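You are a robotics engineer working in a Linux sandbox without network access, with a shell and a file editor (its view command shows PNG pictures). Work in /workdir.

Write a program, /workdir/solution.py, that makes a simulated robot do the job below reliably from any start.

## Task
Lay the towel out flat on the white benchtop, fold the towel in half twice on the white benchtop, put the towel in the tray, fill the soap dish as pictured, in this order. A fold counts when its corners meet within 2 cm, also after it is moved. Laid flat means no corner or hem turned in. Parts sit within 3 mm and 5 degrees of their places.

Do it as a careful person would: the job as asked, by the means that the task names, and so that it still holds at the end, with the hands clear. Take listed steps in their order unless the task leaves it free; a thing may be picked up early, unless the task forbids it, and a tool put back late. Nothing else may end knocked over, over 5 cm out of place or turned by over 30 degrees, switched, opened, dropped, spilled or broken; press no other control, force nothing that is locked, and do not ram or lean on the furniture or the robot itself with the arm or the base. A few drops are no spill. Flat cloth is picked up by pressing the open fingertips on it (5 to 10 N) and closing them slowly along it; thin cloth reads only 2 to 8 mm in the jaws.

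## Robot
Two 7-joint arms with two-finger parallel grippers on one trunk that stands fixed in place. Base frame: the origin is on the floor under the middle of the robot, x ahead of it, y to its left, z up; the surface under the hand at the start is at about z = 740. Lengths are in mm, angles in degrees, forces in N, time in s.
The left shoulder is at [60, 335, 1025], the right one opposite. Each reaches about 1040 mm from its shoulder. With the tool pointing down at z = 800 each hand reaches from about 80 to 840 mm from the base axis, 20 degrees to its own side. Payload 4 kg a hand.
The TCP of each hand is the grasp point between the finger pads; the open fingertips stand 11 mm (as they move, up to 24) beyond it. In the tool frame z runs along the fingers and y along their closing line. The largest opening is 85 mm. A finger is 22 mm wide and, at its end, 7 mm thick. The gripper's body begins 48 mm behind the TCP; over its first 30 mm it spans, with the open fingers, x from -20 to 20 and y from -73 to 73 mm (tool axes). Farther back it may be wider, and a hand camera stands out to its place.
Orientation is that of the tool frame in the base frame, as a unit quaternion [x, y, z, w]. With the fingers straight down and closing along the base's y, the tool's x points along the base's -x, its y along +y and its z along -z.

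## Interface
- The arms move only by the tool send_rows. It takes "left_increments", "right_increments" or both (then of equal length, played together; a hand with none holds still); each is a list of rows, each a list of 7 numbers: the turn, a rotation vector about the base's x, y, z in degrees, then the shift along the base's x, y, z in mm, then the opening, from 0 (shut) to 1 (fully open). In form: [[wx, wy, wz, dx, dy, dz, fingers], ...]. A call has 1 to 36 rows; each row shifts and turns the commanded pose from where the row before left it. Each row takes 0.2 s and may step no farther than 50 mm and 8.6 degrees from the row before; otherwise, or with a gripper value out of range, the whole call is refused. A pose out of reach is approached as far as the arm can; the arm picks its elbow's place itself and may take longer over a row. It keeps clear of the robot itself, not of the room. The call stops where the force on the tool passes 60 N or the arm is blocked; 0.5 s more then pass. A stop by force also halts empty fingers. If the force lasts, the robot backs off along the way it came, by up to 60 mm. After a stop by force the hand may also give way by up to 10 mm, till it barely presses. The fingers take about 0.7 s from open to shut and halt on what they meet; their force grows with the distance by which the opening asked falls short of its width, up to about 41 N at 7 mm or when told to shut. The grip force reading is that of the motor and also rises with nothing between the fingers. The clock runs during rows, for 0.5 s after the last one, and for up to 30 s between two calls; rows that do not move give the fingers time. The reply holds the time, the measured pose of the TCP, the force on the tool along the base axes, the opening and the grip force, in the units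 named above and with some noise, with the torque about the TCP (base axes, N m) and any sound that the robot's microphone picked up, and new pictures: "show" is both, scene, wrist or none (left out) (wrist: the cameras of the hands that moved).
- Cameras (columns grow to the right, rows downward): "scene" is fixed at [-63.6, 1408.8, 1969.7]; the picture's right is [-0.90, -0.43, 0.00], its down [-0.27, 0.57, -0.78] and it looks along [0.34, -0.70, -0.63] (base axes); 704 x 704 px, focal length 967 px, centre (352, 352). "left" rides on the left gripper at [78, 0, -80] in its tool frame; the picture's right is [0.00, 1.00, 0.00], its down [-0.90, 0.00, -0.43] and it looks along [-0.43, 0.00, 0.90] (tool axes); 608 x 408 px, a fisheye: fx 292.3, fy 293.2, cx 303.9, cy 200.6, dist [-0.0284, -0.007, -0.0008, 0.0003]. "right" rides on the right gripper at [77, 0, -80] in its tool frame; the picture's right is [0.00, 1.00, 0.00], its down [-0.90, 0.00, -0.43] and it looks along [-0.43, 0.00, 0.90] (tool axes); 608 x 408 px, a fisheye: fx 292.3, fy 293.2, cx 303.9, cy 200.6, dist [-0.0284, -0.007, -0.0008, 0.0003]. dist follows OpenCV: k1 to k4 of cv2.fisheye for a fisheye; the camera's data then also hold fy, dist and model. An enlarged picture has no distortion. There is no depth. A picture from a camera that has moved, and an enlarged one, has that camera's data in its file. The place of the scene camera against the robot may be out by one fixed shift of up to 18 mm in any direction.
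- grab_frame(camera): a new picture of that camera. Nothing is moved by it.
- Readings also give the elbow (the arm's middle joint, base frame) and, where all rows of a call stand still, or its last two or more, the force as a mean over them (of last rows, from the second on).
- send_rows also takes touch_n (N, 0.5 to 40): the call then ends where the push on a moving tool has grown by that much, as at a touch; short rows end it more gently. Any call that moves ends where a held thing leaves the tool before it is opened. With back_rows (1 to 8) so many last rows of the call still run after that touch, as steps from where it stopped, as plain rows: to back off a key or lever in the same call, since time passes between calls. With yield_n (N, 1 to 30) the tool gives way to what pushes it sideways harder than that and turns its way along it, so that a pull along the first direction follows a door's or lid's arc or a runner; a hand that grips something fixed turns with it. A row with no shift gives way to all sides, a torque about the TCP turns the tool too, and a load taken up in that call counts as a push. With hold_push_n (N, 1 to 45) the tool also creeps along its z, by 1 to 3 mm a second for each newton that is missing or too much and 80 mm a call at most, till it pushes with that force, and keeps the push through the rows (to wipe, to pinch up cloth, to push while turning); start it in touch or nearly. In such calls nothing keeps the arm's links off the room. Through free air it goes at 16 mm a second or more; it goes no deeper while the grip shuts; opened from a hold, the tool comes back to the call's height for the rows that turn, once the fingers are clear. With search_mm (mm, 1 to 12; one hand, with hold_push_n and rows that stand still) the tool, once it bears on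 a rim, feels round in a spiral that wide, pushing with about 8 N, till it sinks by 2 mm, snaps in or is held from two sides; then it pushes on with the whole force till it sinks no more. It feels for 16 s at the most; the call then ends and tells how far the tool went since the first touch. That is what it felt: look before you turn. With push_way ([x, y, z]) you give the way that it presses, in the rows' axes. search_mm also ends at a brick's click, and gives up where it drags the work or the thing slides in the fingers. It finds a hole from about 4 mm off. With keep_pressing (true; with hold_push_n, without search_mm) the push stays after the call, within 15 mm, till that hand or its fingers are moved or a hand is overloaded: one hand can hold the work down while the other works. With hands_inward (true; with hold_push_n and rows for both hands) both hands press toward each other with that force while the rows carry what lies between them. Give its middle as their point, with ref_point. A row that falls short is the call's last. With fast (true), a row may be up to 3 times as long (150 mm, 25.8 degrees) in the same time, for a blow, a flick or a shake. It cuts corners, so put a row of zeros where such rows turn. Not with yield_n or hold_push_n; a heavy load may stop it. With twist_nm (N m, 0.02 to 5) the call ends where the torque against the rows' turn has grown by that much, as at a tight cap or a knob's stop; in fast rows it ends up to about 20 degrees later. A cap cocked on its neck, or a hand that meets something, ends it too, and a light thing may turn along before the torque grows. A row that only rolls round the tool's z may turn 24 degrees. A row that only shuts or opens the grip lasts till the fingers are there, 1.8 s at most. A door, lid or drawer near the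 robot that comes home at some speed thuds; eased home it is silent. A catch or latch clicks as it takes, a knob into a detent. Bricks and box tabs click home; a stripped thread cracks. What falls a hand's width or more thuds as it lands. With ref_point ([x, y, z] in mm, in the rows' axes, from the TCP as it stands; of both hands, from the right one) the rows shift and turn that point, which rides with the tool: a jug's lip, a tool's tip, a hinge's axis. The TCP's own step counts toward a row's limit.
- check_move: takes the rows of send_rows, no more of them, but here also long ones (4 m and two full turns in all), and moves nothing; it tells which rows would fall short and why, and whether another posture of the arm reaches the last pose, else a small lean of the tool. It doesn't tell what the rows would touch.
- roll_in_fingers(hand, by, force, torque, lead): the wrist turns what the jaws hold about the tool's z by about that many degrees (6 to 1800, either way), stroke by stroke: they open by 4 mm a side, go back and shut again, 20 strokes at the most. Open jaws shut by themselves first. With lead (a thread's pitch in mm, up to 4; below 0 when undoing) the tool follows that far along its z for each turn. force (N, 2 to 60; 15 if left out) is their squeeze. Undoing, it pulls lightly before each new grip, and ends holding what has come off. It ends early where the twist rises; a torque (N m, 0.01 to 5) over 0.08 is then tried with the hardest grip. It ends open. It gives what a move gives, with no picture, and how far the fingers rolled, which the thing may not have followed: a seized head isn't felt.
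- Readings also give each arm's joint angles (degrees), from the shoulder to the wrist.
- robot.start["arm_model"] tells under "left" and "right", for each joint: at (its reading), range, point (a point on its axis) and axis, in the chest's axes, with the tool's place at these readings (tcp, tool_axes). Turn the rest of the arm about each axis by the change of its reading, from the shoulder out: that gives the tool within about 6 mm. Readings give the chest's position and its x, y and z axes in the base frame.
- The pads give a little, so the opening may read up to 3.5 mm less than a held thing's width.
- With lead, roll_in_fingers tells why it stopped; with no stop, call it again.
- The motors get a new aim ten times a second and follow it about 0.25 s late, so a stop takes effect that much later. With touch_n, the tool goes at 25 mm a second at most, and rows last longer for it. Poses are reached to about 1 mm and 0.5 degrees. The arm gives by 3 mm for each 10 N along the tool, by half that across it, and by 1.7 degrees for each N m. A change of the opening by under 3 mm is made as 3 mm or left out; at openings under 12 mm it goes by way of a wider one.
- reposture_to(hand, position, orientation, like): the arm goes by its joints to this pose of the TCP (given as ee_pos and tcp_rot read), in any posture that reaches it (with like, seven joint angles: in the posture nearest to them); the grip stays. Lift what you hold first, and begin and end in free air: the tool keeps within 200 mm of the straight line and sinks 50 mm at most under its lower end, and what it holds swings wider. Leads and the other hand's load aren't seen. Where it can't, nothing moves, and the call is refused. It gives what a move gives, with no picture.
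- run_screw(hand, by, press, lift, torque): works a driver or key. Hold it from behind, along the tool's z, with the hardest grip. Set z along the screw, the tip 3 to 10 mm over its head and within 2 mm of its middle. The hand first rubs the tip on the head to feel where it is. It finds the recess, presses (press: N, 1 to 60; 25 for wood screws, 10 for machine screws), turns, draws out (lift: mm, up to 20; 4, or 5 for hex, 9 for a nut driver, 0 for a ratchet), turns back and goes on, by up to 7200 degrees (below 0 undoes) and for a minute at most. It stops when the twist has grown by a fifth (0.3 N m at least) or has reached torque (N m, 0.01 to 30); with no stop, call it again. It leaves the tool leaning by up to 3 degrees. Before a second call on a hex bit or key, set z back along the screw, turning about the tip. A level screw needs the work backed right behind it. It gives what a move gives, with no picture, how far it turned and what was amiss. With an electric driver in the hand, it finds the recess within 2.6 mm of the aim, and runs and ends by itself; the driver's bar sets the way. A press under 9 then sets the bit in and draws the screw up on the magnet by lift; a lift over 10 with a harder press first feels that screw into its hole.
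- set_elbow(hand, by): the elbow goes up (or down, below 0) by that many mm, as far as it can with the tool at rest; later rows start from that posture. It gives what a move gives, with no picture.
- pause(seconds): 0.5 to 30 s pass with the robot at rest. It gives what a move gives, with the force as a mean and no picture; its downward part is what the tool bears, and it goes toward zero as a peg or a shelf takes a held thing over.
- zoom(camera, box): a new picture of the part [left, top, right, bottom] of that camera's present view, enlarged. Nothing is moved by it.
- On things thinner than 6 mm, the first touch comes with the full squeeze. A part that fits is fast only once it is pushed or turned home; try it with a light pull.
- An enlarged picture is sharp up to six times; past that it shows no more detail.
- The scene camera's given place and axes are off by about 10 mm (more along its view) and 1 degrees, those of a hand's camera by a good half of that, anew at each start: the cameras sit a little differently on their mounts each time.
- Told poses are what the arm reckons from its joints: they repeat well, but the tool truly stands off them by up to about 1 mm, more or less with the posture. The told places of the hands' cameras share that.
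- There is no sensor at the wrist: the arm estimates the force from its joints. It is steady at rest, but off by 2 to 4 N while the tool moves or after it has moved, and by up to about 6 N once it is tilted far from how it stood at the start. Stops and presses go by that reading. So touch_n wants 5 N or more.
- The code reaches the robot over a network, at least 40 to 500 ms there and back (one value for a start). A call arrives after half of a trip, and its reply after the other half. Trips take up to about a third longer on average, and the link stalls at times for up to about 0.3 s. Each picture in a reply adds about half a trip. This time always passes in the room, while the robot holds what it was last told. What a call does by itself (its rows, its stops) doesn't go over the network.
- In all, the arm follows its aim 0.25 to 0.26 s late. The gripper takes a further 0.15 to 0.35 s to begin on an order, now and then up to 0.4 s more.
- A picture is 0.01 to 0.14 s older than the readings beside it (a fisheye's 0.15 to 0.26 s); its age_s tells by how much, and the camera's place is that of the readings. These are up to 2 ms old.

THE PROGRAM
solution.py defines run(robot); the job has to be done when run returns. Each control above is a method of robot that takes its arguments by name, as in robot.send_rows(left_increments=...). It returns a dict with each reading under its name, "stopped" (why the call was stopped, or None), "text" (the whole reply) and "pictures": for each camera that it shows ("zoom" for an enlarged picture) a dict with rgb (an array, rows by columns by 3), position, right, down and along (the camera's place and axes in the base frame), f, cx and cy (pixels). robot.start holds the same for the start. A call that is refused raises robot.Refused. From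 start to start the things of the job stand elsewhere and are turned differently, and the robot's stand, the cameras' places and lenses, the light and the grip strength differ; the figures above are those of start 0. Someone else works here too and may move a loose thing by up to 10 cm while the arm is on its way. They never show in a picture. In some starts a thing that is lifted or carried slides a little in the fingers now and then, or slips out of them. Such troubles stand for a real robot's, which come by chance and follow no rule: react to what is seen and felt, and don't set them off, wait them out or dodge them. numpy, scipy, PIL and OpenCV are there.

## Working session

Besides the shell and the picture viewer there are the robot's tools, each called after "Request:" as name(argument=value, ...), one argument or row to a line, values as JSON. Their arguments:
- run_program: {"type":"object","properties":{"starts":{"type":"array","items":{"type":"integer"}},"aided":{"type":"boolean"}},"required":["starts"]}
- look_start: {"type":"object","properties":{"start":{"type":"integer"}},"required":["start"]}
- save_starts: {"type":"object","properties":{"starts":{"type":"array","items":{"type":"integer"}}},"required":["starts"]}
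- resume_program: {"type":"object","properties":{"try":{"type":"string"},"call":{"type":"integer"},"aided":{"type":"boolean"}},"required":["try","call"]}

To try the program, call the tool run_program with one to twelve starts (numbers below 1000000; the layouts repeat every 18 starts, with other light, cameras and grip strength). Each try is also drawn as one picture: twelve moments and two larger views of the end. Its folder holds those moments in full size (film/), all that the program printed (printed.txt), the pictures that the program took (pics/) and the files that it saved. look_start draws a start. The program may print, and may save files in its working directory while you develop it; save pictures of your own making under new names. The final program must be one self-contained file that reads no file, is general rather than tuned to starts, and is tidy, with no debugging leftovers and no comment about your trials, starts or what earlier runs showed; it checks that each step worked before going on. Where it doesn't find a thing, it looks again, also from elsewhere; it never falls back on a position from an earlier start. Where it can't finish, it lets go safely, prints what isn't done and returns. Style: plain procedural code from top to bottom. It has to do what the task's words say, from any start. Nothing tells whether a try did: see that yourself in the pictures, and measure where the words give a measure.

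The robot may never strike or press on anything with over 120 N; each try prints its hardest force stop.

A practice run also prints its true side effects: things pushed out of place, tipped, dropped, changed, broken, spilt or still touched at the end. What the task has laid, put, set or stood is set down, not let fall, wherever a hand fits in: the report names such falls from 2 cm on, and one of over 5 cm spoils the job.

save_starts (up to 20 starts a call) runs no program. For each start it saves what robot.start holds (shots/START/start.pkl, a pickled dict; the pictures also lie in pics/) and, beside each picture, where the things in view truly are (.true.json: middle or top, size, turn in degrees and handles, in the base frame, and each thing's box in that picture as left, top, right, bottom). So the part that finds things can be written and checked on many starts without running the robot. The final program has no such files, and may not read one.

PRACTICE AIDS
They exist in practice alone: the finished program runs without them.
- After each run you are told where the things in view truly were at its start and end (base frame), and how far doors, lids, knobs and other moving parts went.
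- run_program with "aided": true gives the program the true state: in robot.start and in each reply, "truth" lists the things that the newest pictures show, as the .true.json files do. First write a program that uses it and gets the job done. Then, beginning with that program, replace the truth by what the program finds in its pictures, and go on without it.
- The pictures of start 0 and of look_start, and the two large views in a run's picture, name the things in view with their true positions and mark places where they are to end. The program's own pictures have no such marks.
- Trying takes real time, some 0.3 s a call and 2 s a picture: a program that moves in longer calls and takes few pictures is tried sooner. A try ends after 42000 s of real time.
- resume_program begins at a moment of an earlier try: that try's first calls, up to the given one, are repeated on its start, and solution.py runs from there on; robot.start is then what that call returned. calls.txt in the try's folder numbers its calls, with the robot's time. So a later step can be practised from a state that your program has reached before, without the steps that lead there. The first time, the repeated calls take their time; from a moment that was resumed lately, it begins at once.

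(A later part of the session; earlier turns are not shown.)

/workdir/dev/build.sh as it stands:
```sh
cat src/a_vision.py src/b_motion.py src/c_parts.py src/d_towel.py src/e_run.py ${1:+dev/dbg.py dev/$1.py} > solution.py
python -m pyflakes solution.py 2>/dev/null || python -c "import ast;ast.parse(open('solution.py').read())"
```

Request:
resume_program(
  try="043_start13",
  call=42,
  aided=true,
)

```text
start 13: the program ran to its end; ended at 186 s after 100 calls; force stops 0; side effects: none; picture: runs/045_start13/film.png
truly, at the start (base frame, mm): towel middle [513.0, -47.0, 761.0], its own corners [[615.0, -44.0, 743.0], [506.0, -147.0, 743.0], [466.0, -180.0, 783.0], [536.0, 63.0, 744.0]], 30% lying open; white benchtop top [700.0, -40.0, 740.0], turned -90.0 degrees; wash tray top [541.0, 256.0, 746.0], turned -120.0 degrees; soap dish middle [438.0, -444.0, 765.0], turned -171.0 degrees; drain grid middle [431.0, -280.0, 746.0], turned 147.0 degrees; loofah pad middle [658.0, -409.0, 745.0], turned -170.0 degrees; round soap middle [576.0, -505.0, 748.0], turned -55.0 degrees; dish lid middle [569.0, -374.0, 754.0], turned -171.0 degrees; tray middle [541.0, 256.0, 754.0], turned -120.0 degrees; turmeric carton middle [450.0, -715.0, 749.0], turned -82.0 degrees; peel carton middle [550.0, -710.0, 749.0], turned -100.0 degrees; rosewater carton middle [640.0, -715.0, 749.0], turned -86.0 degrees
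truly, at the end (base frame, mm): towel middle [513.0, -47.0, 761.0], its own corners [[615.0, -44.0, 743.0], [506.0, -147.0, 743.0], [466.0, -180.0, 783.0], [536.0, 63.0, 744.0]], 30% lying open; wash tray top [541.0, 256.0, 746.0], turned -120.0 degrees; soap dish middle [442.0, -521.0, 765.0], turned -171.0 degrees; dish lid middle [443.0, -521.0, 799.0], turned -171.0 degrees; turmeric carton middle [450.0, -715.0, 749.0], turned -82.0 degrees; peel carton middle [550.0, -710.0, 749.0], turned -100.0 degrees; gift box left front ear middle [440.0, -845.0, 741.0], turned to -0.0 degrees (shut 90.0, open 0.0); rosewater carton middle [640.0, -715.0, 749.0], turned -86.0 degrees; gift box left side middle [540.0, -844.0, 741.0], turned to -0.0 degrees (shut 90.0, open 0.0); gift box left back ear middle [638.0, -845.0, 741.0], turned to 0.0 degrees (shut 90.0, open 0.0)
truly, parts that move: gift box left back ear turns from 90 (shut) to 0 (open) degrees: 0 at the start, 0 to 0 on the way, 0 at the end; gift box left front ear turns from 90 (shut) to 0 (open) degrees: -0 at the start, -0 to -0 on the way, -0 at the end; gift box left side turns from 90 (shut) to 0 (open) degrees: -0 at the start, -0 to -0 on the way, -0 at the end; gift box inner wall turns from 90 (shut) to 0 (open) degrees: 0 at the start, 0 to 0 on the way, 0 at the end; gift box wall top turns from 90 (shut) to 0 (open) degrees: -0 at the start, -0 to -0 on the way, -0 at the end; gift box front wall turns from 90 (shut) to 0 (open) degrees: -0 at the start, -0 to -0 on the way, -0 at the end; gift box left lid wing turns from 90 (shut) to 0 (open) degrees: 0 at the start, 0 to 0 on the way, 0 at the end
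```

```bash
cd /workdir && cut -c1-230 runs/045_start13/log.txt; grep -n "grid" runs/043_start13/log.txt | cut -c1-260 | tail -12
```

```text
  68.1 #3 VIEW 0 size (191,269) gap 0.70 true ((615,-44.0,743),(506,-147,743),(466,-180,783),(536,63.0,744)) 0.30 hem 79.5 ()
  70.5 #5 > move_part (loofah,(483,-424))
  75.5 #7 measure (pic,loofah,(660,-409)) -> (659,-409) 
  82.2 #10 check_part  -> None L(330,580,340) w85.3 F(0,1,0) R(659,-409,4.8) w47.9 F(-1,0,1)
  82.2 #10 pick_part (loofah,(483,-424)) -> 105 L(330,580,340) w85.3 F(0,1,0) R(659,-409,4.8) w47.9 F(-1,0,1)
  85.0 #11 check_part  -> None L(330,580,340) w85.3 F(0,0,0) R(484,-424,44.6) w47.9 F(0,0,-1)
  90.5 #14 put_part_down ((483,-424),41) -> None L(330,580,340) w85.3 F(0,0,0) R(483,-424,101) w62.6 F(-1,0,-2)
  93.5 #16 > insert_part (grid)
  98.1 #18 measure (pic,grid,(432,-279)) -> (433,-280) 
 105.1 #21 check_part  -> None L(330,580,340) w85.3 F(0,1,1) R(433,-280,6.0) w58.5 F(0,-1,0)
 105.1 #21 pick_part (grid,(441,-520)) -> 180 L(330,580,340) w85.3 F(0,1,1) R(433,-280,6.0) w58.5 F(0,-1,0)
 108.7 #22 check_part  -> None L(330,580,340) w85.3 F(0,0,1) R(362,-520,85.1) w58.5 F(0,-1,-1)
 108.7 #23 measure (pic,dish,(441,-520)) -> (443,-521) 
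 108.7 #24 measure (pic,grid,(363,-521),79.1,12) -> (362,-519) 
 108.7 #24 find_in_hand () -> None L(330,580,340) w85.3 F(0,0,1) R(362,-520,85.1) w58.5 F(0,-1,-1)
 118.8 #32 sits_in_dish (grid) -> True 
 118.8 #32 > insert_part (loofah)
 120.8 #34 measure (pic,loofah,(482,-424)) -> (484,-424) 
 127.9 #37 check_part  -> None L(330,580,340) w85.3 F(0,2,2) R(484,-424,5.2) w47.6 F(-2,0,3)
 127.9 #37 pick_part (loofah,(443,-521)) -> 180 L(330,580,340) w85.3 F(0,2,2) R(484,-424,5.2) w47.6 F(-2,0,3)
 130.9 #38 check_part  -> None L(330,580,340) w85.3 F(0,1,1) R(364,-520,83.8) w47.9 F(0,0,-1)
 130.9 #39 measure (pic,dish,(443,-521)) -> (443,-521) 
 130.9 #40 measure (pic,loofah,(364,-520),78.6,12) -> (363,-519) 
 130.9 #40 find_in_hand () -> None L(330,580,340) w85.3 F(0,1,1) R(364,-520,83.8) w47.9 F(0,0,-1)
 140.6 #48 sits_in_dish (loofah) -> True 
 140.6 #48 > insert_part (soap)
 142.5 #50 measure (pic,soap,(576,-503)) -> (577,-505) 
 148.9 #53 check_part  -> None L(330,580,340) w85.3 F(1,0,1) R(577,-506,6.7) w47.3 F(0,-3,-2)
 148.9 #53 pick_part (soap,(443,-521)) -> 180 L(330,580,340) w85.3 F(1,0,1) R(577,-506,6.7) w47.3 F(0,-3,-2)
 152.2 #54 check_part  -> None L(330,580,340) w85.3 F(0,-1,1) R(365,-520,86.9) w47.3 F(1,-1,-1)
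 152.2 #55 measure (pic,dish,(443,-521)) -> (442,-521) 
 152.2 #56 measure (pic,soap,(365,-520),80.2,12) -> (364,-520) 
 152.2 #56 find_in_hand () -> None L(330,580,340) w85.3 F(0,-1,1) R(365,-520,86.9) w47.3 F(1,-1,-1)
 161.9 #64 sits_in_dish (soap) -> True 
 161.9 #64 > insert_part (lid)
 164.3 #66 measure (pic,lid,(569,-374)) -> (571,-374) 
 170.4 #69 check_part  -> None L(330,580,340) w85.3 F(1,2,0) R(570,-374,15.6) w19.7 F(0,0,-2)
 170.4 #69 pick_part (lid,(442,-521)) -> 180 L(330,580,340) w85.3 F(1,2,0) R(570,-374,15.6) w19.7 F(0,0,-2)
 174.1 #70 check_part  -> None L(330,580,340) w85.3 F(0,0,0) R(364,-520,96.2) w19.7 F(0,0,-1)
 174.1 #71 measure (pic,dish,(442,-521)) -> (443,-521) 
 174.1 #72 measure (pic,lid,(364,-520),80.6,12) -> (363,-520) 
 174.1 #72 find_in_hand () -> None L(330,580,340) w85.3 F(0,0,0) R(364,-520,96.2) w19.7 F(0,0,-1)
 185.8 #80 sits_in_dish (lid) -> True 
 185.8 #80 END {soap dish:(442,-521,765) drain grid:(442,-521,751) loofah pad:(444,-521,762) round soap:(444,-520,775) dish lid:(443,-521,799)}
100: 504.9 #235 pick_part (grid,(439,-412)) -> (225,(1.23,1.24,-22.9)) L(550,273,322) w85.3 F(0,0,0) R(634,-465,3.6) w58.5 F(0,-2,-1)
102: 508.6 #238 measure (pic,grid,(385,-467),80.0,12) -> (384,-467) 
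103: 508.6 #238 offset_in_hand (grid,(1.23,1.24,-22.9)) -> (0.55,0.53,-22.9) L(550,273,322) w85.3 F(0,1,0) R(383,-468,83.6) w58.5 F(0,0,0)
104: 513.4 #241 !! insert_part Mishap('the grid did not go into the dish') L(550,273,322) w85.3 F(1,1,1) R(439,-414,51.0) w58.5 F(0,0,3) (9.9,15.8,3.2,84.4,0.80,67.3,-7.3) (-5.8,31.3,9.6,116,-9.4,33.1,67.0)
105: 523.5 #247 sits_in_dish (grid) -> False 
106: 526.2 #249 > insert_part (grid)
107: 531.0 #251 measure (pic,grid,(635,-431)) -> (635,-431) 
108: 537.9 #254 pick_part (grid,(439,-413)) -> (135,(-1.11,-1.35,-25.6)) L(550,273,322) w85.3 F(0,1,1) R(636,-429,6.3) w58.5 F(0,0,1)
110: 541.7 #257 measure (pic,grid,(384,-358),79.3,12) -> (385,-356) 
111: 541.7 #257 offset_in_hand (grid,(-1.11,-1.35,-25.6)) -> (-0.21,0.40,-25.6) L(550,273,322) w85.3 F(0,1,1) R(385,-357,85.6) w58.5 F(0,-2,-1)
112: 552.4 #265 sits_in_dish (grid) -> True 
143: 665.4 #332 END {soap dish:(438,-413,765) drain grid:(439,-414,751) loofah pad:(372,-464,745) round soap:(576,-505,748) dish lid:(513,-464,754)}
```

```bash
cd /workdir && rm -rf dev/src_046 && cp -r src dev/src_046 && sh dev/build.sh x1
```

```text
(no output)
```

Request:
run_program(
  starts=[18,19,20,21,22,23,24,26,27,29,33,35],
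  aided=true,
)

```text
start 18: the program ran to its end; ended at 1563 s after 626 calls; force stops 0; side effects: none; picture: runs/046_start18/film.png
truly, at the start (base frame, mm): towel middle [573.0, 41.0, 762.0], its own corners [[672.0, 36.0, 743.0], [551.0, -56.0, 743.0], [566.0, -57.0, 761.0], [598.0, 165.0, 743.0]], 28% lying open; white benchtop top [750.0, 60.0, 740.0], turned -90.0 degrees; wash tray top [683.0, 357.0, 746.0], turned -68.0 degrees; soap dish middle [700.0, -226.0, 765.0], turned -168.0 degrees; drain grid middle [556.0, -166.0, 746.0], turned -150.0 degrees; loofah pad middle [593.0, -311.0, 745.0], turned -32.0 degrees; round soap middle [602.0, -409.0, 748.0], turned -165.0 degrees; dish lid middle [429.0, -406.0, 754.0], turned 177.0 degrees; turmeric carton middle [500.0, -615.0, 749.0], turned -82.0 degrees; peel carton middle [600.0, -610.0, 749.0], turned -100.0 degrees; rosewater carton middle [690.0, -615.0, 749.0], turned -86.0 degrees
truly, at the end (base frame, mm): towel middle [685.0, 364.0, 758.0], its own corners [[740.0, 460.0, 775.0], [741.0, 465.0, 749.0], [750.0, 464.0, 756.0], [750.0, 465.0, 762.0]], 26% lying open; white benchtop top [750.0, 60.0, 740.0], turned -90.0 degrees; wash tray top [683.0, 357.0, 746.0], turned -68.0 degrees; soap dish middle [699.0, -226.0, 765.0], turned 173.0 degrees; drain grid middle [699.0, -226.0, 751.0], turned -148.0 degrees; loofah pad middle [698.0, -223.0, 762.0], turned -32.0 degrees; round soap middle [699.0, -226.0, 775.0], turned -153.0 degrees; dish lid middle [700.0, -226.0, 799.0], turned 177.0 degrees; turmeric carton middle [500.0, -615.0, 749.0], turned -82.0 degrees; gift box left front ear middle [490.0, -745.0, 741.0], turned to -0.0 degrees (shut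 90.0, open 0.0); peel carton middle [600.0, -610.0, 749.0], turned -100.0 degrees
truly, parts that move: gift box left front ear turns from 90 (shut) to 0 (open) degrees: -0 at the start, -0 to -0 on the way, -0 at the end; gift box left side turns from 90 (shut) to 0 (open) degrees: -0 at the start, -0 to -0 on the way, -0 at the end; gift box left back ear turns from 90 (shut) to 0 (open) degrees: 0 at the start, 0 to 0 on the way, 0 at the end; gift box front wall turns from 90 (shut) to 0 (open) degrees: -0 at the start, -0 to -0 on the way, -0 at the end; gift box wall top turns from 90 (shut) to 0 (open) degrees: -0 at the start, -0 to -0 on the way, -0 at the end; gift box left lid wing turns from 90 (shut) to 0 (open) degrees: 0 at the start, 0 to 0 on the way, 0 at the end; gift box lid turns from 90 (shut) to 0 (open) degrees: 0 at the start, 0 to 0 on the way, 0 at the end; gift box back wall turns from 90 (shut) to 0 (open) degrees: -0 at the start, -0 to -0 on the way, -0 at the end

start 19: the program ran to its end; ended at 801 s after 409 calls; force stops 0; side effects: none; picture: runs/046_start19/film.png
truly, at the start (base frame, mm): towel middle [638.0, -118.0, 762.0], its own corners [[730.0, -81.0, 743.0], [652.0, -208.0, 743.0], [657.0, -240.0, 783.0], [617.0, 3.0, 743.0]], 29% lying open; white benchtop top [800.0, -90.0, 740.0], turned -90.0 degrees; wash tray top [644.0, 235.0, 746.0], turned -102.0 degrees; soap dish middle [564.0, -445.0, 765.0], turned 85.0 degrees; drain grid middle [585.0, -558.0, 746.0], turned 167.0 degrees; loofah pad middle [475.0, -479.0, 745.0], turned 103.0 degrees; round soap middle [538.0, -302.0, 748.0], turned -24.0 degrees; dish lid middle [702.0, -426.0, 754.0], turned -110.0 degrees; tray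 middle [644.0, 235.0, 754.0], turned -102.0 degrees
truly, at the end (base frame, mm): towel middle [639.0, 234.0, 758.0], its own corners [[734.0, 288.0, 749.0], [737.0, 290.0, 773.0], [741.0, 292.0, 759.0], [750.0, 286.0, 753.0]], 26% lying open; white benchtop top [800.0, -90.0, 740.0], turned -90.0 degrees; wash tray top [644.0, 236.0, 746.0], turned -102.0 degrees; soap dish middle [550.0, -417.0, 765.0], turned 85.0 degrees; drain grid middle [551.0, -418.0, 751.0], turned 164.0 degrees; loofah pad middle [550.0, -418.0, 762.0], turned 101.0 degrees; round soap middle [550.0, -417.0, 775.0], turned -25.0 degrees; dish lid middle [551.0, -417.0, 799.0], turned -110.0 degrees; turmeric carton middle [550.0, -765.0, 749.0], turned -82.0 degrees
truly, parts that move: gift box left back ear turns from 90 (shut) to 0 (open) degrees: 0 at the start, 0 to 0 on the way, 0 at the end; gift box left side turns from 90 (shut) to 0 (open) degrees: -0 at the start, -0 to -0 on the way, -0 at the end; gift box left lid wing turns from 90 (shut) to 0 (open) degrees: 0 at the start, 0 to 0 on the way, 0 at the end; gift box left front ear turns from 90 (shut) to 0 (open) degrees: -0 at the start, -0 to -0 on the way, -0 at the end; gift box inner wall turns from 90 (shut) to 0 (open) degrees: 0 at the start, 0 to 0 on the way, 0 at the end; gift box wall top turns from 90 (shut) to 0 (open) degrees: -0 at the start, -0 to -0 on the way, -0 at the end

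start 20: the program ran to its end; ended at 587 s after 324 calls; force stops 0; side effects: none; picture: runs/046_start20/film.png
truly, at the start (base frame, mm): towel middle [572.0, -6.0, 761.0], its own corners [[667.0, 21.0, 743.0], [579.0, -104.0, 743.0], [599.0, -100.0, 763.0], [563.0, 114.0, 743.0]], 28% lying open; white benchtop top [700.0, -40.0, 740.0], turned -90.0 degrees; wash tray top [537.0, 276.0, 746.0], turned -67.0 degrees; soap dish middle [557.0, -476.0, 765.0], turned -8.0 degrees; drain grid middle [571.0, -345.0, 746.0], turned -15.0 degrees; loofah pad middle [706.0, -421.0, 745.0], turned 107.0 degrees; round soap middle [469.0, -370.0, 748.0], turned -76.0 degrees; dish lid middle [672.0, -212.0, 754.0], turned -82.0 degrees; tray middle [537.0, 276.0, 754.0], turned -67.0 degrees; peel carton middle [550.0, -710.0, 749.0], turned -100.0 degrees; turmeric carton middle [450.0, -715.0, 749.0], turned -82.0 degrees; rosewater carton middle [640.0, -715.0, 749.0], turned -86.0 degrees; soap leaflet middle [928.0, -286.0, 873.0], turned -92.0 degrees
truly, at the end (base frame, mm): towel middle [537.0, 276.0, 758.0], its own corners [[596.0, 362.0, 749.0], [593.0, 373.0, 769.0], [600.0, 377.0, 758.0], [599.0, 380.0, 749.0]], 26% lying open; white benchtop top [700.0, -40.0, 740.0], turned -90.0 degrees; wash tray top [537.0, 276.0, 746.0], turned -67.0 degrees; soap dish middle [557.0, -476.0, 765.0], turned -8.0 degrees; drain grid middle [558.0, -476.0, 751.0], turned -4.0 degrees; loofah pad middle [558.0, -476.0, 762.0], turned 107.0 degrees; round soap middle [555.0, -475.0, 775.0], turned -78.0 degrees; dish lid middle [558.0, -476.0, 799.0], turned -85.0 degrees; turmeric carton middle [450.0, -715.0, 749.0], turned -82.0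 degrees; peel carton middle [550.0, -710.0, 749.0], turned -100.0 degrees
truly, parts that move: gift box left back ear turns from 90 (shut) to 0 (open) degrees: 0 at the start, 0 to 0 on the way, 0 at the end; gift box left lid wing turns from 90 (shut) to 0 (open) degrees: 0 at the start, 0 to 0 on the way, 0 at the end; gift box left side turns from 90 (shut) to 0 (open) degrees: -0 at the start, -0 to -0 on the way, -0 at the end; gift box left front ear turns from 90 (shut) to 0 (open) degrees: -0 at the start, -0 to -0 on the way, -0 at the end; gift box inner wall turns from 90 (shut) to 0 (open) degrees: 0 at the start, 0 to 0 on the way, 0 at the end; gift box back wall turns from 90 (shut) to 0 (open) degrees: -0 at the start, -0 to -0 on the way, -0 at the end; gift box wall top turns from 90 (shut) to 0 (open) degrees: -0 at the start, -0 to -0 on the way, -0 at the end; gift box front wall turns from 90 (shut) to 0 (open) degrees: -0 at the start, -0 to -0 on the way, -0 at the end

start 21: the program ran to its end; ended at 1065 s after 498 calls; force stops 0; side effects: none; picture: runs/046_start21/film.png
truly, at the start (base frame, mm): towel middle [570.0, 2.0, 762.0], its own corners [[670.0, 7.0, 743.0], [555.0, -94.0, 743.0], [570.0, -96.0, 765.0], [581.0, 116.0, 776.0]], 27% lying open; white benchtop top [750.0, -40.0, 740.0], turned -90.0 degrees; wash tray top [676.0, 229.0, 746.0], turned -82.0 degrees; soap dish middle [560.0, -292.0, 765.0], turned -167.0 degrees; drain grid middle [466.0, -234.0, 746.0], turned 11.0 degrees; loofah pad middle [623.0, -460.0, 745.0], turned -80.0 degrees; round soap middle [726.0, -305.0, 748.0], turned 103.0 degrees; dish lid middle [454.0, -419.0, 754.0], turned -148.0 degrees
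truly, at the end (base frame, mm): towel middle [681.0, 255.0, 758.0], its own corners [[767.0, 333.0, 766.0], [759.0, 333.0, 749.0], [775.0, 332.0, 753.0], [769.0, 335.0, 760.0]], 25% lying open; white benchtop top [750.0, -40.0, 740.0], turned -90.0 degrees; wash tray top [677.0, 254.0, 746.0], turned -87.0 degrees; soap dish middle [560.0, -292.0, 765.0], turned -166.0 degrees; drain grid middle [559.0, -292.0, 751.0], turned 11.0 degrees; loofah pad middle [559.0, -292.0, 762.0], turned -79.0 degrees; round soap middle [561.0, -291.0, 775.0], turned 103.0 degrees; dish lid middle [560.0, -293.0, 799.0], turned -148.0 degrees; turmeric carton middle [500.0, -715.0, 749.0], turned -82.0 degrees
truly, parts that move: gift box left front ear turns from 90 (shut) to 0 (open) degrees: -0 at the start, -0 to -0 on the way, -0 at the end; gift box left side turns from 90 (shut) to 0 (open) degrees: -0 at the start, -0 to -0 on the way, -0 at the end; gift box left back ear turns from 90 (shut) to 0 (open) degrees: 0 at the start, 0 to 0 on the way, 0 at the end; gift box left lid wing turns from 90 (shut) to 0 (open) degrees: 0 at the start, 0 to 0 on the way, 0 at the end; gift box inner wall turns from 90 (shut) to 0 (open) degrees: 0 at the start, 0 to 0 on the way, 0 at the end

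start 22: the program ran to its end; ended at 1535 s after 660 calls; force stops 0; side effects: none; picture: runs/046_start22/film.png
truly, at the start (base frame, mm): towel middle [469.0, 37.0, 762.0], its own corners [[564.0, 60.0, 743.0], [471.0, -60.0, 743.0], [497.0, -56.0, 761.0], [462.0, 155.0, 743.0]], 27% lying open; white benchtop top [650.0, 10.0, 740.0], turned -90.0 degrees; wash tray top [570.0, 315.0, 746.0], turned -97.0 degrees; soap dish middle [462.0, -431.0, 765.0], turned -179.0 degrees; drain grid middle [423.0, -299.0, 746.0], turned -110.0 degrees; loofah pad middle [412.0, -194.0, 745.0], turned -118.0 degrees; round soap middle [337.0, -400.0, 748.0], turned -180.0 degrees; dish lid middle [516.0, -206.0, 754.0], turned -80.0 degrees; soap leaflet middle [764.0, -229.0, 873.0], turned -107.0 degrees; peel carton middle [500.0, -660.0, 749.0], turned -100.0 degrees; tray middle [570.0, 315.0, 754.0], turned -97.0 degrees; rosewater carton middle [590.0, -665.0, 749.0], turned -86.0 degrees; turmeric carton middle [400.0, -665.0, 749.0], turned -82.0 degrees
truly, at the end (base frame, mm): towel middle [511.0, -72.0, 747.0], its own corners [[525.0, 121.0, 755.0], [571.0, -260.0, 780.0], [595.0, -259.0, 743.0], [585.0, 126.0, 744.0]], 50% lying open; white benchtop top [650.0, 10.0, 740.0], turned -90.0 degrees; wash tray top [570.0, 315.0, 746.0], turned -97.0 degrees; soap dish middle [462.0, -429.0, 765.0], turned -178.0 degrees; drain grid middle [461.0, -430.0, 751.0], turned -104.0 degrees; loofah pad middle [462.0, -431.0, 762.0], turned -115.0 degrees; round soap middle [462.0, -432.0, 775.0], turned 180.0 degrees; dish lid middle [463.0, -429.0, 799.0], turned -79.0 degrees; turmeric carton middle [400.0, -665.0, 749.0], turned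 -82.0 degrees; peel carton middle [500.0, -660.0, 749.0], turned -100.0 degrees; gift box left front ear middle [390.0, -795.0, 741.0], turned to -0.0 degrees (shut 90.0, open 0.0); rosewater carton middle [590.0, -665.0, 749.0], turned -86.0 degrees; gift box left side middle [490.0, -794.0, 741.0], turned to -0.0 degrees (shut 90.0, open 0.0)
truly, parts that move: gift box left front ear turns from 90 (shut) to 0 (open) degrees: -0 at the start, -0 to -0 on the way, -0 at the end; gift box left side turns from 90 (shut) to 0 (open) degrees: -0 at the start, -0 to -0 on the way, -0 at the end; gift box left back ear turns from 90 (shut) to 0 (open) degrees: 0 at the start, 0 to 0 on the way, 0 at the end; gift box left lid wing turns from 90 (shut) to 0 (open) degrees: 0 at the start, 0 to 0 on the way, 0 at the end; gift box front wall turns from 90 (shut) to 0 (open) degrees: -0 at the start, -0 to -0 on the way, -0 at the end; gift box wall top turns from 90 (shut) to 0 (open) degrees: -0 at the start, -0 to -0 on the way, -0 at the end
towel: time

start 23: the program ran to its end; ended at 505 s after 290 calls; force stops 0; side effects: none; picture: runs/046_start23/film.png
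truly, at the start (base frame, mm): towel middle [444.0, 3.0, 761.0], its own corners [[529.0, 51.0, 743.0], [480.0, -93.0, 743.0], [486.0, -85.0, 765.0], [405.0, 118.0, 743.0]], 28% lying open; white benchtop top [600.0, -40.0, 740.0], turned -90.0 degrees; wash tray top [413.0, 274.0, 746.0], turned -105.0 degrees; soap dish middle [549.0, -282.0, 765.0], turned 89.0 degrees; drain grid middle [359.0, -417.0, 746.0], turned 43.0 degrees; loofah pad middle [379.0, -517.0, 745.0], turned 179.0 degrees; round soap middle [430.0, -201.0, 748.0], turned -87.0 degrees; dish lid middle [588.0, -427.0, 754.0], turned 133.0 degrees; tray middle [413.0, 274.0, 754.0], turned -105.0 degrees; peel carton middle [450.0, -710.0, 749.0], turned -100.0 degrees; rosewater carton middle [540.0, -715.0, 749.0], turned -86.0 degrees; turmeric carton middle [350.0, -715.0, 749.0], turned -82.0 degrees; soap leaflet middle [785.0, -239.0, 873.0], turned -83.0 degrees
truly, at the end (base frame, mm): towel middle [422.0, 274.0, 759.0], its own corners [[531.0, 313.0, 765.0], [531.0, 318.0, 749.0], [536.0, 305.0, 755.0], [530.0, 310.0, 759.0]], 26% lying open; white benchtop top [600.0, -40.0, 740.0], turned -90.0 degrees; wash tray top [413.0, 274.0, 746.0], turned -105.0 degrees; soap dish middle [549.0, -282.0, 765.0], turned 89.0 degrees; drain grid middle [549.0, -282.0, 751.0], turned 44.0 degrees; loofah pad middle [551.0, -282.0, 762.0], turned 176.0 degrees; round soap middle [549.0, -282.0, 775.0], turned -79.0 degrees; dish lid middle [549.0, -282.0, 799.0], turned 133.0 degrees; turmeric carton middle [350.0, -715.0, 749.0], turned -82.0 degrees; peel carton middle [450.0, -710.0, 749.0], turned -100.0 degrees; cooler shelf middle [495.0, 755.0, 756.0], turned -90.0 degrees;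 shelf rest middle [495.0, 755.0, 746.0], turned -90.0 degrees; rosewater carton middle [540.0, -715.0, 749.0], turned -86.0 degrees; funnel middle [450.0, 835.0, 755.0], turned -90.0 degrees; gift box left front ear middle [340.0, -844.0, 741.0], turned to -0.0 degrees (shut 90.0, open 0.0)
truly, parts that move: gift box left side turns from 90 (shut) to 0 (open) degrees: -0 at the start, -0 to -0 on the way, -0 at the end; gift box left back ear turns from 90 (shut) to 0 (open) degrees: 0 at the start, 0 to 0 on the way, 0 at the end; gift box left front ear turns from 90 (shut) to 0 (open) degrees: -0 at the start, -0 to -0 on the way, -0 at the end; gift box left lid wing turns from 90 (shut) to 0 (open) degrees: 0 at the start, 0 to 0 on the way, 0 at the end

start 24: the program ran to its end; ended at 759 s after 339 calls; force stops 0; side effects: none; picture: runs/046_start24/film.png
truly, at the start (base frame, mm): towel middle [628.0, 61.0, 761.0], its own corners [[719.0, 104.0, 743.0], [655.0, -36.0, 743.0], [632.0, -87.0, 785.0], [596.0, 184.0, 743.0]], 32% lying open; white benchtop top [750.0, 10.0, 740.0], turned -90.0 degrees; wash tray top [618.0, 335.0, 746.0], turned -121.0 degrees; soap dish middle [649.0, -324.0, 765.0], turned 170.0 degrees; drain grid middle [617.0, -443.0, 746.0], turned 100.0 degrees; loofah pad middle [568.0, -223.0, 745.0], turned 173.0 degrees; round soap middle [499.0, -304.0, 748.0], turned 53.0 degrees; dish lid middle [769.0, -369.0, 754.0], turned 18.0 degrees; tray middle [618.0, 335.0, 754.0], turned -121.0 degrees
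truly, at the end (base frame, mm): towel middle [620.0, 337.0, 758.0], its own corners [[739.0, 343.0, 756.0], [738.0, 344.0, 761.0], [733.0, 346.0, 767.0], [735.0, 352.0, 749.0]], 26% lying open; white benchtop top [750.0, 10.0, 740.0], turned -90.0 degrees; wash tray top [618.0, 335.0, 746.0], turned -121.0 degrees; soap dish middle [659.0, -312.0, 765.0], turned 170.0 degrees; drain grid middle [660.0, -312.0, 751.0], turned 100.0 degrees; loofah pad middle [659.0, -311.0, 762.0], turned 170.0 degrees; round soap middle [659.0, -312.0, 775.0], turned 55.0 degrees; dish lid middle [659.0, -312.0, 799.0], turned 18.0 degrees; turmeric carton middle [500.0, -665.0, 749.0], turned -82.0 degrees; gift box left front ear middle [490.0, -795.0, 741.0], turned to -0.0 degrees (shut 90.0, open 0.0); peel carton middle [600.0, -660.0, 749.0], turned -100.0 degrees
truly, parts that move: gift box left front ear turns from 90 (shut) to 0 (open) degrees: -0 at the start, -0 to -0 on the way, -0 at the end; gift box left side turns from 90 (shut) to 0 (open) degrees: -0 at the start, -0 to -0 on the way, -0 at the end; gift box left back ear turns from 90 (shut) to 0 (open) degrees: 0 at the start, 0 to 0 on the way, 0 at the end; gift box inner wall turns from 90 (shut) to 0 (open) degrees: 0 at the start, 0 to 0 on the way, 0 at the end; gift box wall top turns from 90 (shut) to 0 (open) degrees: -0 at the start, -0 to -0 on the way, -0 at the end; gift box left lid wing turns from 90 (shut) to 0 (open) degrees: 0 at the start, 0 to 0 on the way, 0 at the end

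start 26: the program ran to its end; ended at 1689 s after 725 calls; force stops 0; side effects: none; picture: runs/046_start26/film.png
truly, at the start (base frame, mm): towel middle [627.0, 94.0, 761.0], its own corners [[710.0, 154.0, 743.0], [662.0, 17.0, 743.0], [656.0, -52.0, 781.0], [583.0, 203.0, 743.0]], 32% lying open; white benchtop top [750.0, 60.0, 740.0], turned -90.0 degrees; wash tray top [628.0, 330.0, 746.0], turned -97.0 degrees; soap dish middle [550.0, -206.0, 765.0], turned -164.0 degrees; drain grid middle [468.0, -414.0, 746.0], turned 75.0 degrees; loofah pad middle [721.0, -208.0, 745.0], turned 13.0 degrees; round soap middle [518.0, -315.0, 748.0], turned 60.0 degrees; dish lid middle [656.0, -348.0, 754.0], turned -44.0 degrees; tray middle [628.0, 330.0, 754.0], turned -97.0 degrees; turmeric carton middle [500.0, -615.0, 749.0], turned -82.0 degrees
truly, at the end (base frame, mm): towel middle [607.0, -80.0, 747.0], its own corners [[621.0, 108.0, 758.0], [674.0, -281.0, 748.0], [673.0, -277.0, 743.0], [682.0, 120.0, 743.0]], 51% lying open; white benchtop top [750.0, 60.0, 740.0], turned -90.0 degrees; wash tray top [647.0, 348.0, 746.0], turned -100.0 degrees; soap dish middle [566.0, -423.0, 765.0], turned -164.0 degrees; drain grid middle [567.0, -424.0, 751.0], turned 73.0 degrees; loofah pad middle [567.0, -423.0, 762.0], turned 12.0 degrees; round soap middle [566.0, -423.0, 775.0], turned 57.0 degrees; dish lid middle [566.0, -424.0, 799.0], turned -45.0 degrees; turmeric carton middle [500.0, -615.0, 749.0], turned -82.0 degrees; gift box left front ear middle [490.0, -745.0, 741.0], turned to -0.0 degrees (shut 90.0, open 0.0); peel carton middle [600.0, -610.0, 749.0], turned -100.0 degrees
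truly, parts that move: gift box left front ear turns from 90 (shut) to 0 (open) degrees: -0 at the start, -0 to -0 on the way, -0 at the end; gift box left side turns from 90 (shut) to 0 (open) degrees: -0 at the start, -0 to -0 on the way, -0 at the end; gift box left back ear turns from 90 (shut) to 0 (open) degrees: 0 at the start, 0 to 0 on the way, 0 at the end; gift box left lid wing turns from 90 (shut) to 0 (open) degrees: 0 at the start, 0 to 0 on the way, 0 at the end; gift box wall top turns from 90 (shut) to 0 (open) degrees: -0 at the start, -0 to -0 on the way, -0 at the end; gift box front wall turns from 90 (shut) to 0 (open) degrees: -0 at the start, -0 to -0 on the way, -0 at the end
towel: time

start 27: the program ran to its end; ended at 584 s after 320 calls; force stops 0; side effects: none; picture: runs/046_start27/film.png
truly, at the start (base frame, mm): towel middle [532.0, 141.0, 761.0], its own corners [[627.0, 171.0, 743.0], [537.0, 48.0, 743.0], [541.0, 39.0, 777.0], [523.0, 261.0, 743.0]], 28% lying open; white benchtop top [750.0, 110.0, 740.0], turned -90.0 degrees; wash tray top [634.0, 455.0, 746.0], turned -117.0 degrees; soap dish middle [430.0, -136.0, 765.0], turned 78.0 degrees; drain grid middle [479.0, -2.0, 746.0], turned 132.0 degrees; loofah pad middle [734.0, -177.0, 745.0], turned -62.0 degrees; round soap middle [481.0, -236.0, 748.0], turned 29.0 degrees; dish lid middle [599.0, -231.0, 754.0], turned 110.0 degrees; tray middle [634.0, 455.0, 754.0], turned -117.0 degrees
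truly, at the end (base frame, mm): towel middle [635.0, 457.0, 758.0], its own corners [[760.0, 467.0, 755.0], [754.0, 468.0, 749.0], [734.0, 467.0, 749.0], [748.0, 475.0, 774.0]], 27% lying open; white benchtop top [750.0, 110.0, 740.0], turned -90.0 degrees; wash tray top [634.0, 455.0, 746.0], turned -117.0 degrees; soap dish middle [432.0, -135.0, 765.0], turned 80.0 degrees; drain grid middle [431.0, -135.0, 751.0], turned 129.0 degrees; loofah pad middle [430.0, -137.0, 762.0], turned -65.0 degrees; round soap middle [432.0, -136.0, 775.0], turned 31.0 degrees; dish lid middle [432.0, -135.0, 799.0], turned 106.0 degrees; turmeric carton middle [500.0, -565.0, 749.0], turned -82.0 degrees; gift box left front ear middle [490.0, -695.0, 741.0], turned to -0.0 degrees (shut 90.0, open 0.0); gift box inner wall middle [437.0, -800.0, 741.0], turned to 0.0 degrees (shut 90.0, open 0.0); gift box wall top middle [464.0, -800.0, 741.0], turned to -0.0 degrees (shut 90.0, open 0.0); peel carton middle [600.0, -560.0, 749.0], turned -100.0 degrees; gift box front wall middle [492.0, -800.0, 741.0], turned to -0.0 degrees (shut 90.0, open 0.0)
truly, parts that move: gift box left front ear turns from 90 (shut) to 0 (open) degrees: -0 at the start, -0 to -0 on the way, -0 at the end; gift box left side turns from 90 (shut) to 0 (open) degrees: -0 at the start, -0 to -0 on the way, -0 at the end; gift box left back ear turns from 90 (shut) to 0 (open) degrees: 0 at the start, 0 to 0 on the way, 0 at the end; gift box inner wall turns from 90 (shut) to 0 (open) degrees: 0 at the start, 0 to 0 on the way, 0 at the end; gift box front wall turns from 90 (shut) to 0 (open) degrees: -0 at the start, -0 to -0 on the way, -0 at the end; gift box left lid wing turns from 90 (shut)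 to 0 (open) degrees: 0 at the start, 0 to 0 on the way, 0 at the end; gift box wall top turns from 90 (shut) to 0 (open) degrees: -0 at the start, -0 to -0 on the way, -0 at the end

start 29: the program ran to its end; ended at 602 s after 321 calls; force stops 0; side effects: none; picture: runs/046_start29/film.png
truly, at the start (base frame, mm): towel middle [555.0, 72.0, 761.0], its own corners [[643.0, 117.0, 743.0], [581.0, -25.0, 743.0], [592.0, -16.0, 764.0], [519.0, 190.0, 743.0]], 28% lying open; white benchtop top [700.0, 60.0, 740.0], turned -90.0 degrees; wash tray top [580.0, 362.0, 746.0], turned -74.0 degrees; soap dish middle [647.0, -149.0, 765.0], turned -49.0 degrees; drain grid middle [446.0, -382.0, 746.0], turned 83.0 degrees; loofah pad middle [646.0, -265.0, 745.0], turned -111.0 degrees; round soap middle [506.0, -307.0, 748.0], turned 96.0 degrees; dish lid middle [531.0, -204.0, 754.0], turned -37.0 degrees; tray middle [580.0, 362.0, 754.0], turned -74.0 degrees; turmeric carton middle [450.0, -615.0, 749.0], turned -82.0 degrees; peel carton middle [550.0, -610.0, 749.0], turned -100.0 degrees
truly, at the end (base frame, mm): towel middle [580.0, 368.0, 758.0], its own corners [[650.0, 457.0, 773.0], [647.0, 460.0, 749.0], [658.0, 461.0, 756.0], [657.0, 456.0, 761.0]], 26% lying open; white benchtop top [700.0, 60.0, 740.0], turned -90.0 degrees; wash tray top [580.0, 362.0, 746.0], turned -74.0 degrees; soap dish middle [646.0, -148.0, 765.0], turned -48.0 degrees; drain grid middle [647.0, -148.0, 751.0], turned 81.0 degrees; loofah pad middle [646.0, -145.0, 762.0], turned -104.0 degrees; round soap middle [647.0, -148.0, 775.0], turned 94.0 degrees; dish lid middle [646.0, -149.0, 799.0], turned -37.0 degrees; turmeric carton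 middle [450.0, -615.0, 749.0], turned -82.0 degrees; gift box left front ear middle [440.0, -745.0, 741.0], turned to -0.0 degrees (shut 90.0, open 0.0); peel carton middle [550.0, -610.0, 749.0], turned -100.0 degrees; gift box left side middle [540.0, -744.0, 741.0], turned to -0.0 degrees (shut 90.0, open 0.0); gift box inner wall middle [387.0, -850.0, 741.0], turned to 0.0 degrees (shut 90.0, open 0.0)
truly, parts that move: gift box left front ear turns from 90 (shut) to 0 (open) degrees: -0 at the start, -0 to -0 on the way, -0 at the end; gift box left side turns from 90 (shut) to 0 (open) degrees: -0 at the start, -0 to -0 on the way, -0 at the end; gift box left back ear turns from 90 (shut) to 0 (open) degrees: 0 at the start, 0 to 0 on the way, 0 at the end; gift box left lid wing turns from 90 (shut) to 0 (open) degrees: 0 at the start, 0 to 0 on the way, 0 at the end; gift box front wall turns from 90 (shut) to 0 (open) degrees: -0 at the start, -0 to -0 on the way, -0 at the end; gift box inner wall turns from 90 (shut) to 0 (open) degrees: 0 at the start, 0 to 0 on the way, 0 at the end; gift box wall top turns from 90 (shut) to 0 (open) degrees: -0 at the start, -0 to -0 on the way, -0 at the end; gift box back wall turns from 90 (shut) to 0 (open) degrees: -0 at the start, -0 to -0 on the way, -0 at the end

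start 33: the program ran to its end; ended at 1668 s after 751 calls; force stops 0; side effects: none; picture: runs/046_start33/film.png
truly, at the start (base frame, mm): towel middle [554.0, 134.0, 761.0], its own corners [[653.0, 124.0, 743.0], [526.0, 45.0, 743.0], [516.0, 17.0, 783.0], [592.0, 250.0, 744.0]], 29% lying open; white benchtop top [700.0, 110.0, 740.0], turned -90.0 degrees; wash tray top [516.0, 447.0, 746.0], turned -73.0 degrees; soap dish middle [429.0, -36.0, 765.0], turned -179.0 degrees; drain grid middle [559.0, -90.0, 746.0], turned -152.0 degrees; loofah pad middle [473.0, -346.0, 745.0], turned 175.0 degrees; round soap middle [388.0, -227.0, 748.0], turned 175.0 degrees; dish lid middle [573.0, -288.0, 754.0], turned 75.0 degrees; tray middle [516.0, 447.0, 754.0], turned -73.0 degrees; peel carton middle [550.0, -560.0, 749.0], turned -100.0 degrees; soap leaflet middle [887.0, -129.0, 873.0], turned -74.0 degrees; turmeric carton middle [450.0, -565.0, 749.0], turned -82.0 degrees
truly, at the end (base frame, mm): towel middle [565.0, 63.0, 748.0], its own corners [[642.0, -156.0, 743.0], [562.0, 214.0, 744.0], [681.0, 125.0, 743.0], [366.0, -57.0, 743.0]], 60% lying open; white benchtop top [700.0, 110.0, 740.0], turned -90.0 degrees; wash tray top [517.0, 448.0, 746.0], turned -73.0 degrees; soap dish middle [378.0, -372.0, 765.0], turned -174.0 degrees; drain grid middle [379.0, -372.0, 751.0], turned -149.0 degrees; loofah pad middle [474.0, -335.0, 745.0], turned 169.0 degrees; round soap middle [635.0, -309.0, 748.0], turned 174.0 degrees; dish lid middle [573.0, -348.0, 754.0], turned 70.0 degrees; turmeric carton middle [450.0, -565.0, 749.0], turned -82.0 degrees; gift box left front ear middle [440.0, -695.0, 741.0], turned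 to -0.0 degrees (shut 90.0, open 0.0); peel carton middle [550.0, -560.0, 749.0], turned -100.0 degrees; tray middle [517.0, 448.0, 754.0], turned -73.0 degrees; gift box inner wall middle [387.0, -800.0, 741.0], turned to 0.0 degrees (shut 90.0, open 0.0); gift box wall top middle [414.0, -800.0, 741.0], turned to -0.0 degrees (shut 90.0, open 0.0); gift box left side middle [540.0, -694.0, 741.0], turned to -0.0 degrees (shut 90.0, open 0.0); gift box front wall middle [442.0, -800.0, 741.0], turned to -0.0 degrees (shut 90.0, open 0.0)
truly, parts that move: gift box left front ear turns from 90 (shut) to 0 (open) degrees: -0 at the start, -0 to -0 on the way, -0 at the end; gift box left side turns from 90 (shut) to 0 (open) degrees: -0 at the start, -0 to -0 on the way, -0 at the end; gift box left back ear turns from 90 (shut) to 0 (open) degrees: 0 at the start, 0 to 0 on the way, 0 at the end; gift box left lid wing turns from 90 (shut) to 0 (open) degrees: 0 at the start, 0 to 0 on the way, 0 at the end; gift box inner wall turns from 90 (shut) to 0 (open) degrees: 0 at the start, 0 to 0 on the way, 0 at the end; gift box wall top turns from 90 (shut) to 0 (open) degrees: -0 at the start, -0 to -0 on the way, -0 at the end; gift box front wall turns from 90 (shut) to 0 (open) degrees: -0 at the start, -0 to -0 on the way, -0 at the end
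towel: time
Stopped: the loofah could not be put in. Not in place: loofah, soap, lid.

start 35: the program ran to its end; ended at 1588 s after 758 calls; force stops 0; side effects: none; picture: runs/046_start35/film.png
truly, at the start (base frame, mm): towel middle [511.0, -21.0, 762.0], its own corners [[604.0, -3.0, 743.0], [508.0, -119.0, 743.0], [527.0, -109.0, 768.0], [504.0, 101.0, 743.0]], 27% lying open; white benchtop top [700.0, -40.0, 740.0], turned -90.0 degrees; wash tray top [556.0, 227.0, 746.0], turned -98.0 degrees; soap dish middle [552.0, -419.0, 765.0], turned 120.0 degrees; drain grid middle [394.0, -473.0, 746.0], turned 96.0 degrees; loofah pad middle [511.0, -222.0, 745.0], turned 170.0 degrees; round soap middle [435.0, -361.0, 748.0], turned 43.0 degrees; dish lid middle [703.0, -454.0, 754.0], turned 166.0 degrees; peel carton middle [550.0, -710.0, 749.0], turned -100.0 degrees; turmeric carton middle [450.0, -715.0, 749.0], turned -82.0 degrees; tray middle [556.0, 227.0, 754.0], turned -98.0 degrees; rosewater carton middle [640.0, -715.0, 749.0], turned -86.0 degrees
truly, at the end (base frame, mm): towel middle [509.0, -235.0, 760.0], its own corners [[611.0, -186.0, 767.0], [609.0, -180.0, 751.0], [567.0, -189.0, 743.0], [591.0, -195.0, 786.0]], 21% lying open; white benchtop top [700.0, -40.0, 740.0], turned -90.0 degrees; wash tray top [556.0, 227.0, 746.0], turned -98.0 degrees; soap dish middle [560.0, -408.0, 765.0], turned 118.0 degrees; drain grid middle [560.0, -408.0, 751.0], turned 95.0 degrees; loofah pad middle [560.0, -408.0, 762.0], turned 167.0 degrees; round soap middle [560.0, -407.0, 775.0], turned 43.0 degrees; dish lid middle [560.0, -408.0, 799.0], turned 166.0 degrees; turmeric carton middle [450.0, -715.0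, 749.0], turned -82.0 degrees; peel carton middle [550.0, -710.0, 749.0], turned -100.0 degrees
truly, parts that move: gift box left front ear turns from 90 (shut) to 0 (open) degrees: -0 at the start, -0 to -0 on the way, -0 at the end; gift box left side turns from 90 (shut) to 0 (open) degrees: -0 at the start, -0 to -0 on the way, -0 at the end; gift box left back ear turns from 90 (shut) to 0 (open) degrees: 0 at the start, 0 to 0 on the way, 0 at the end; gift box left lid wing turns from 90 (shut) to 0 (open) degrees: 0 at the start, 0 to 0 on the way, 0 at the end; gift box front wall turns from 90 (shut) to 0 (open) degrees: -0 at the start, -0 to -0 on the way, -0 at the end
towel: time
```

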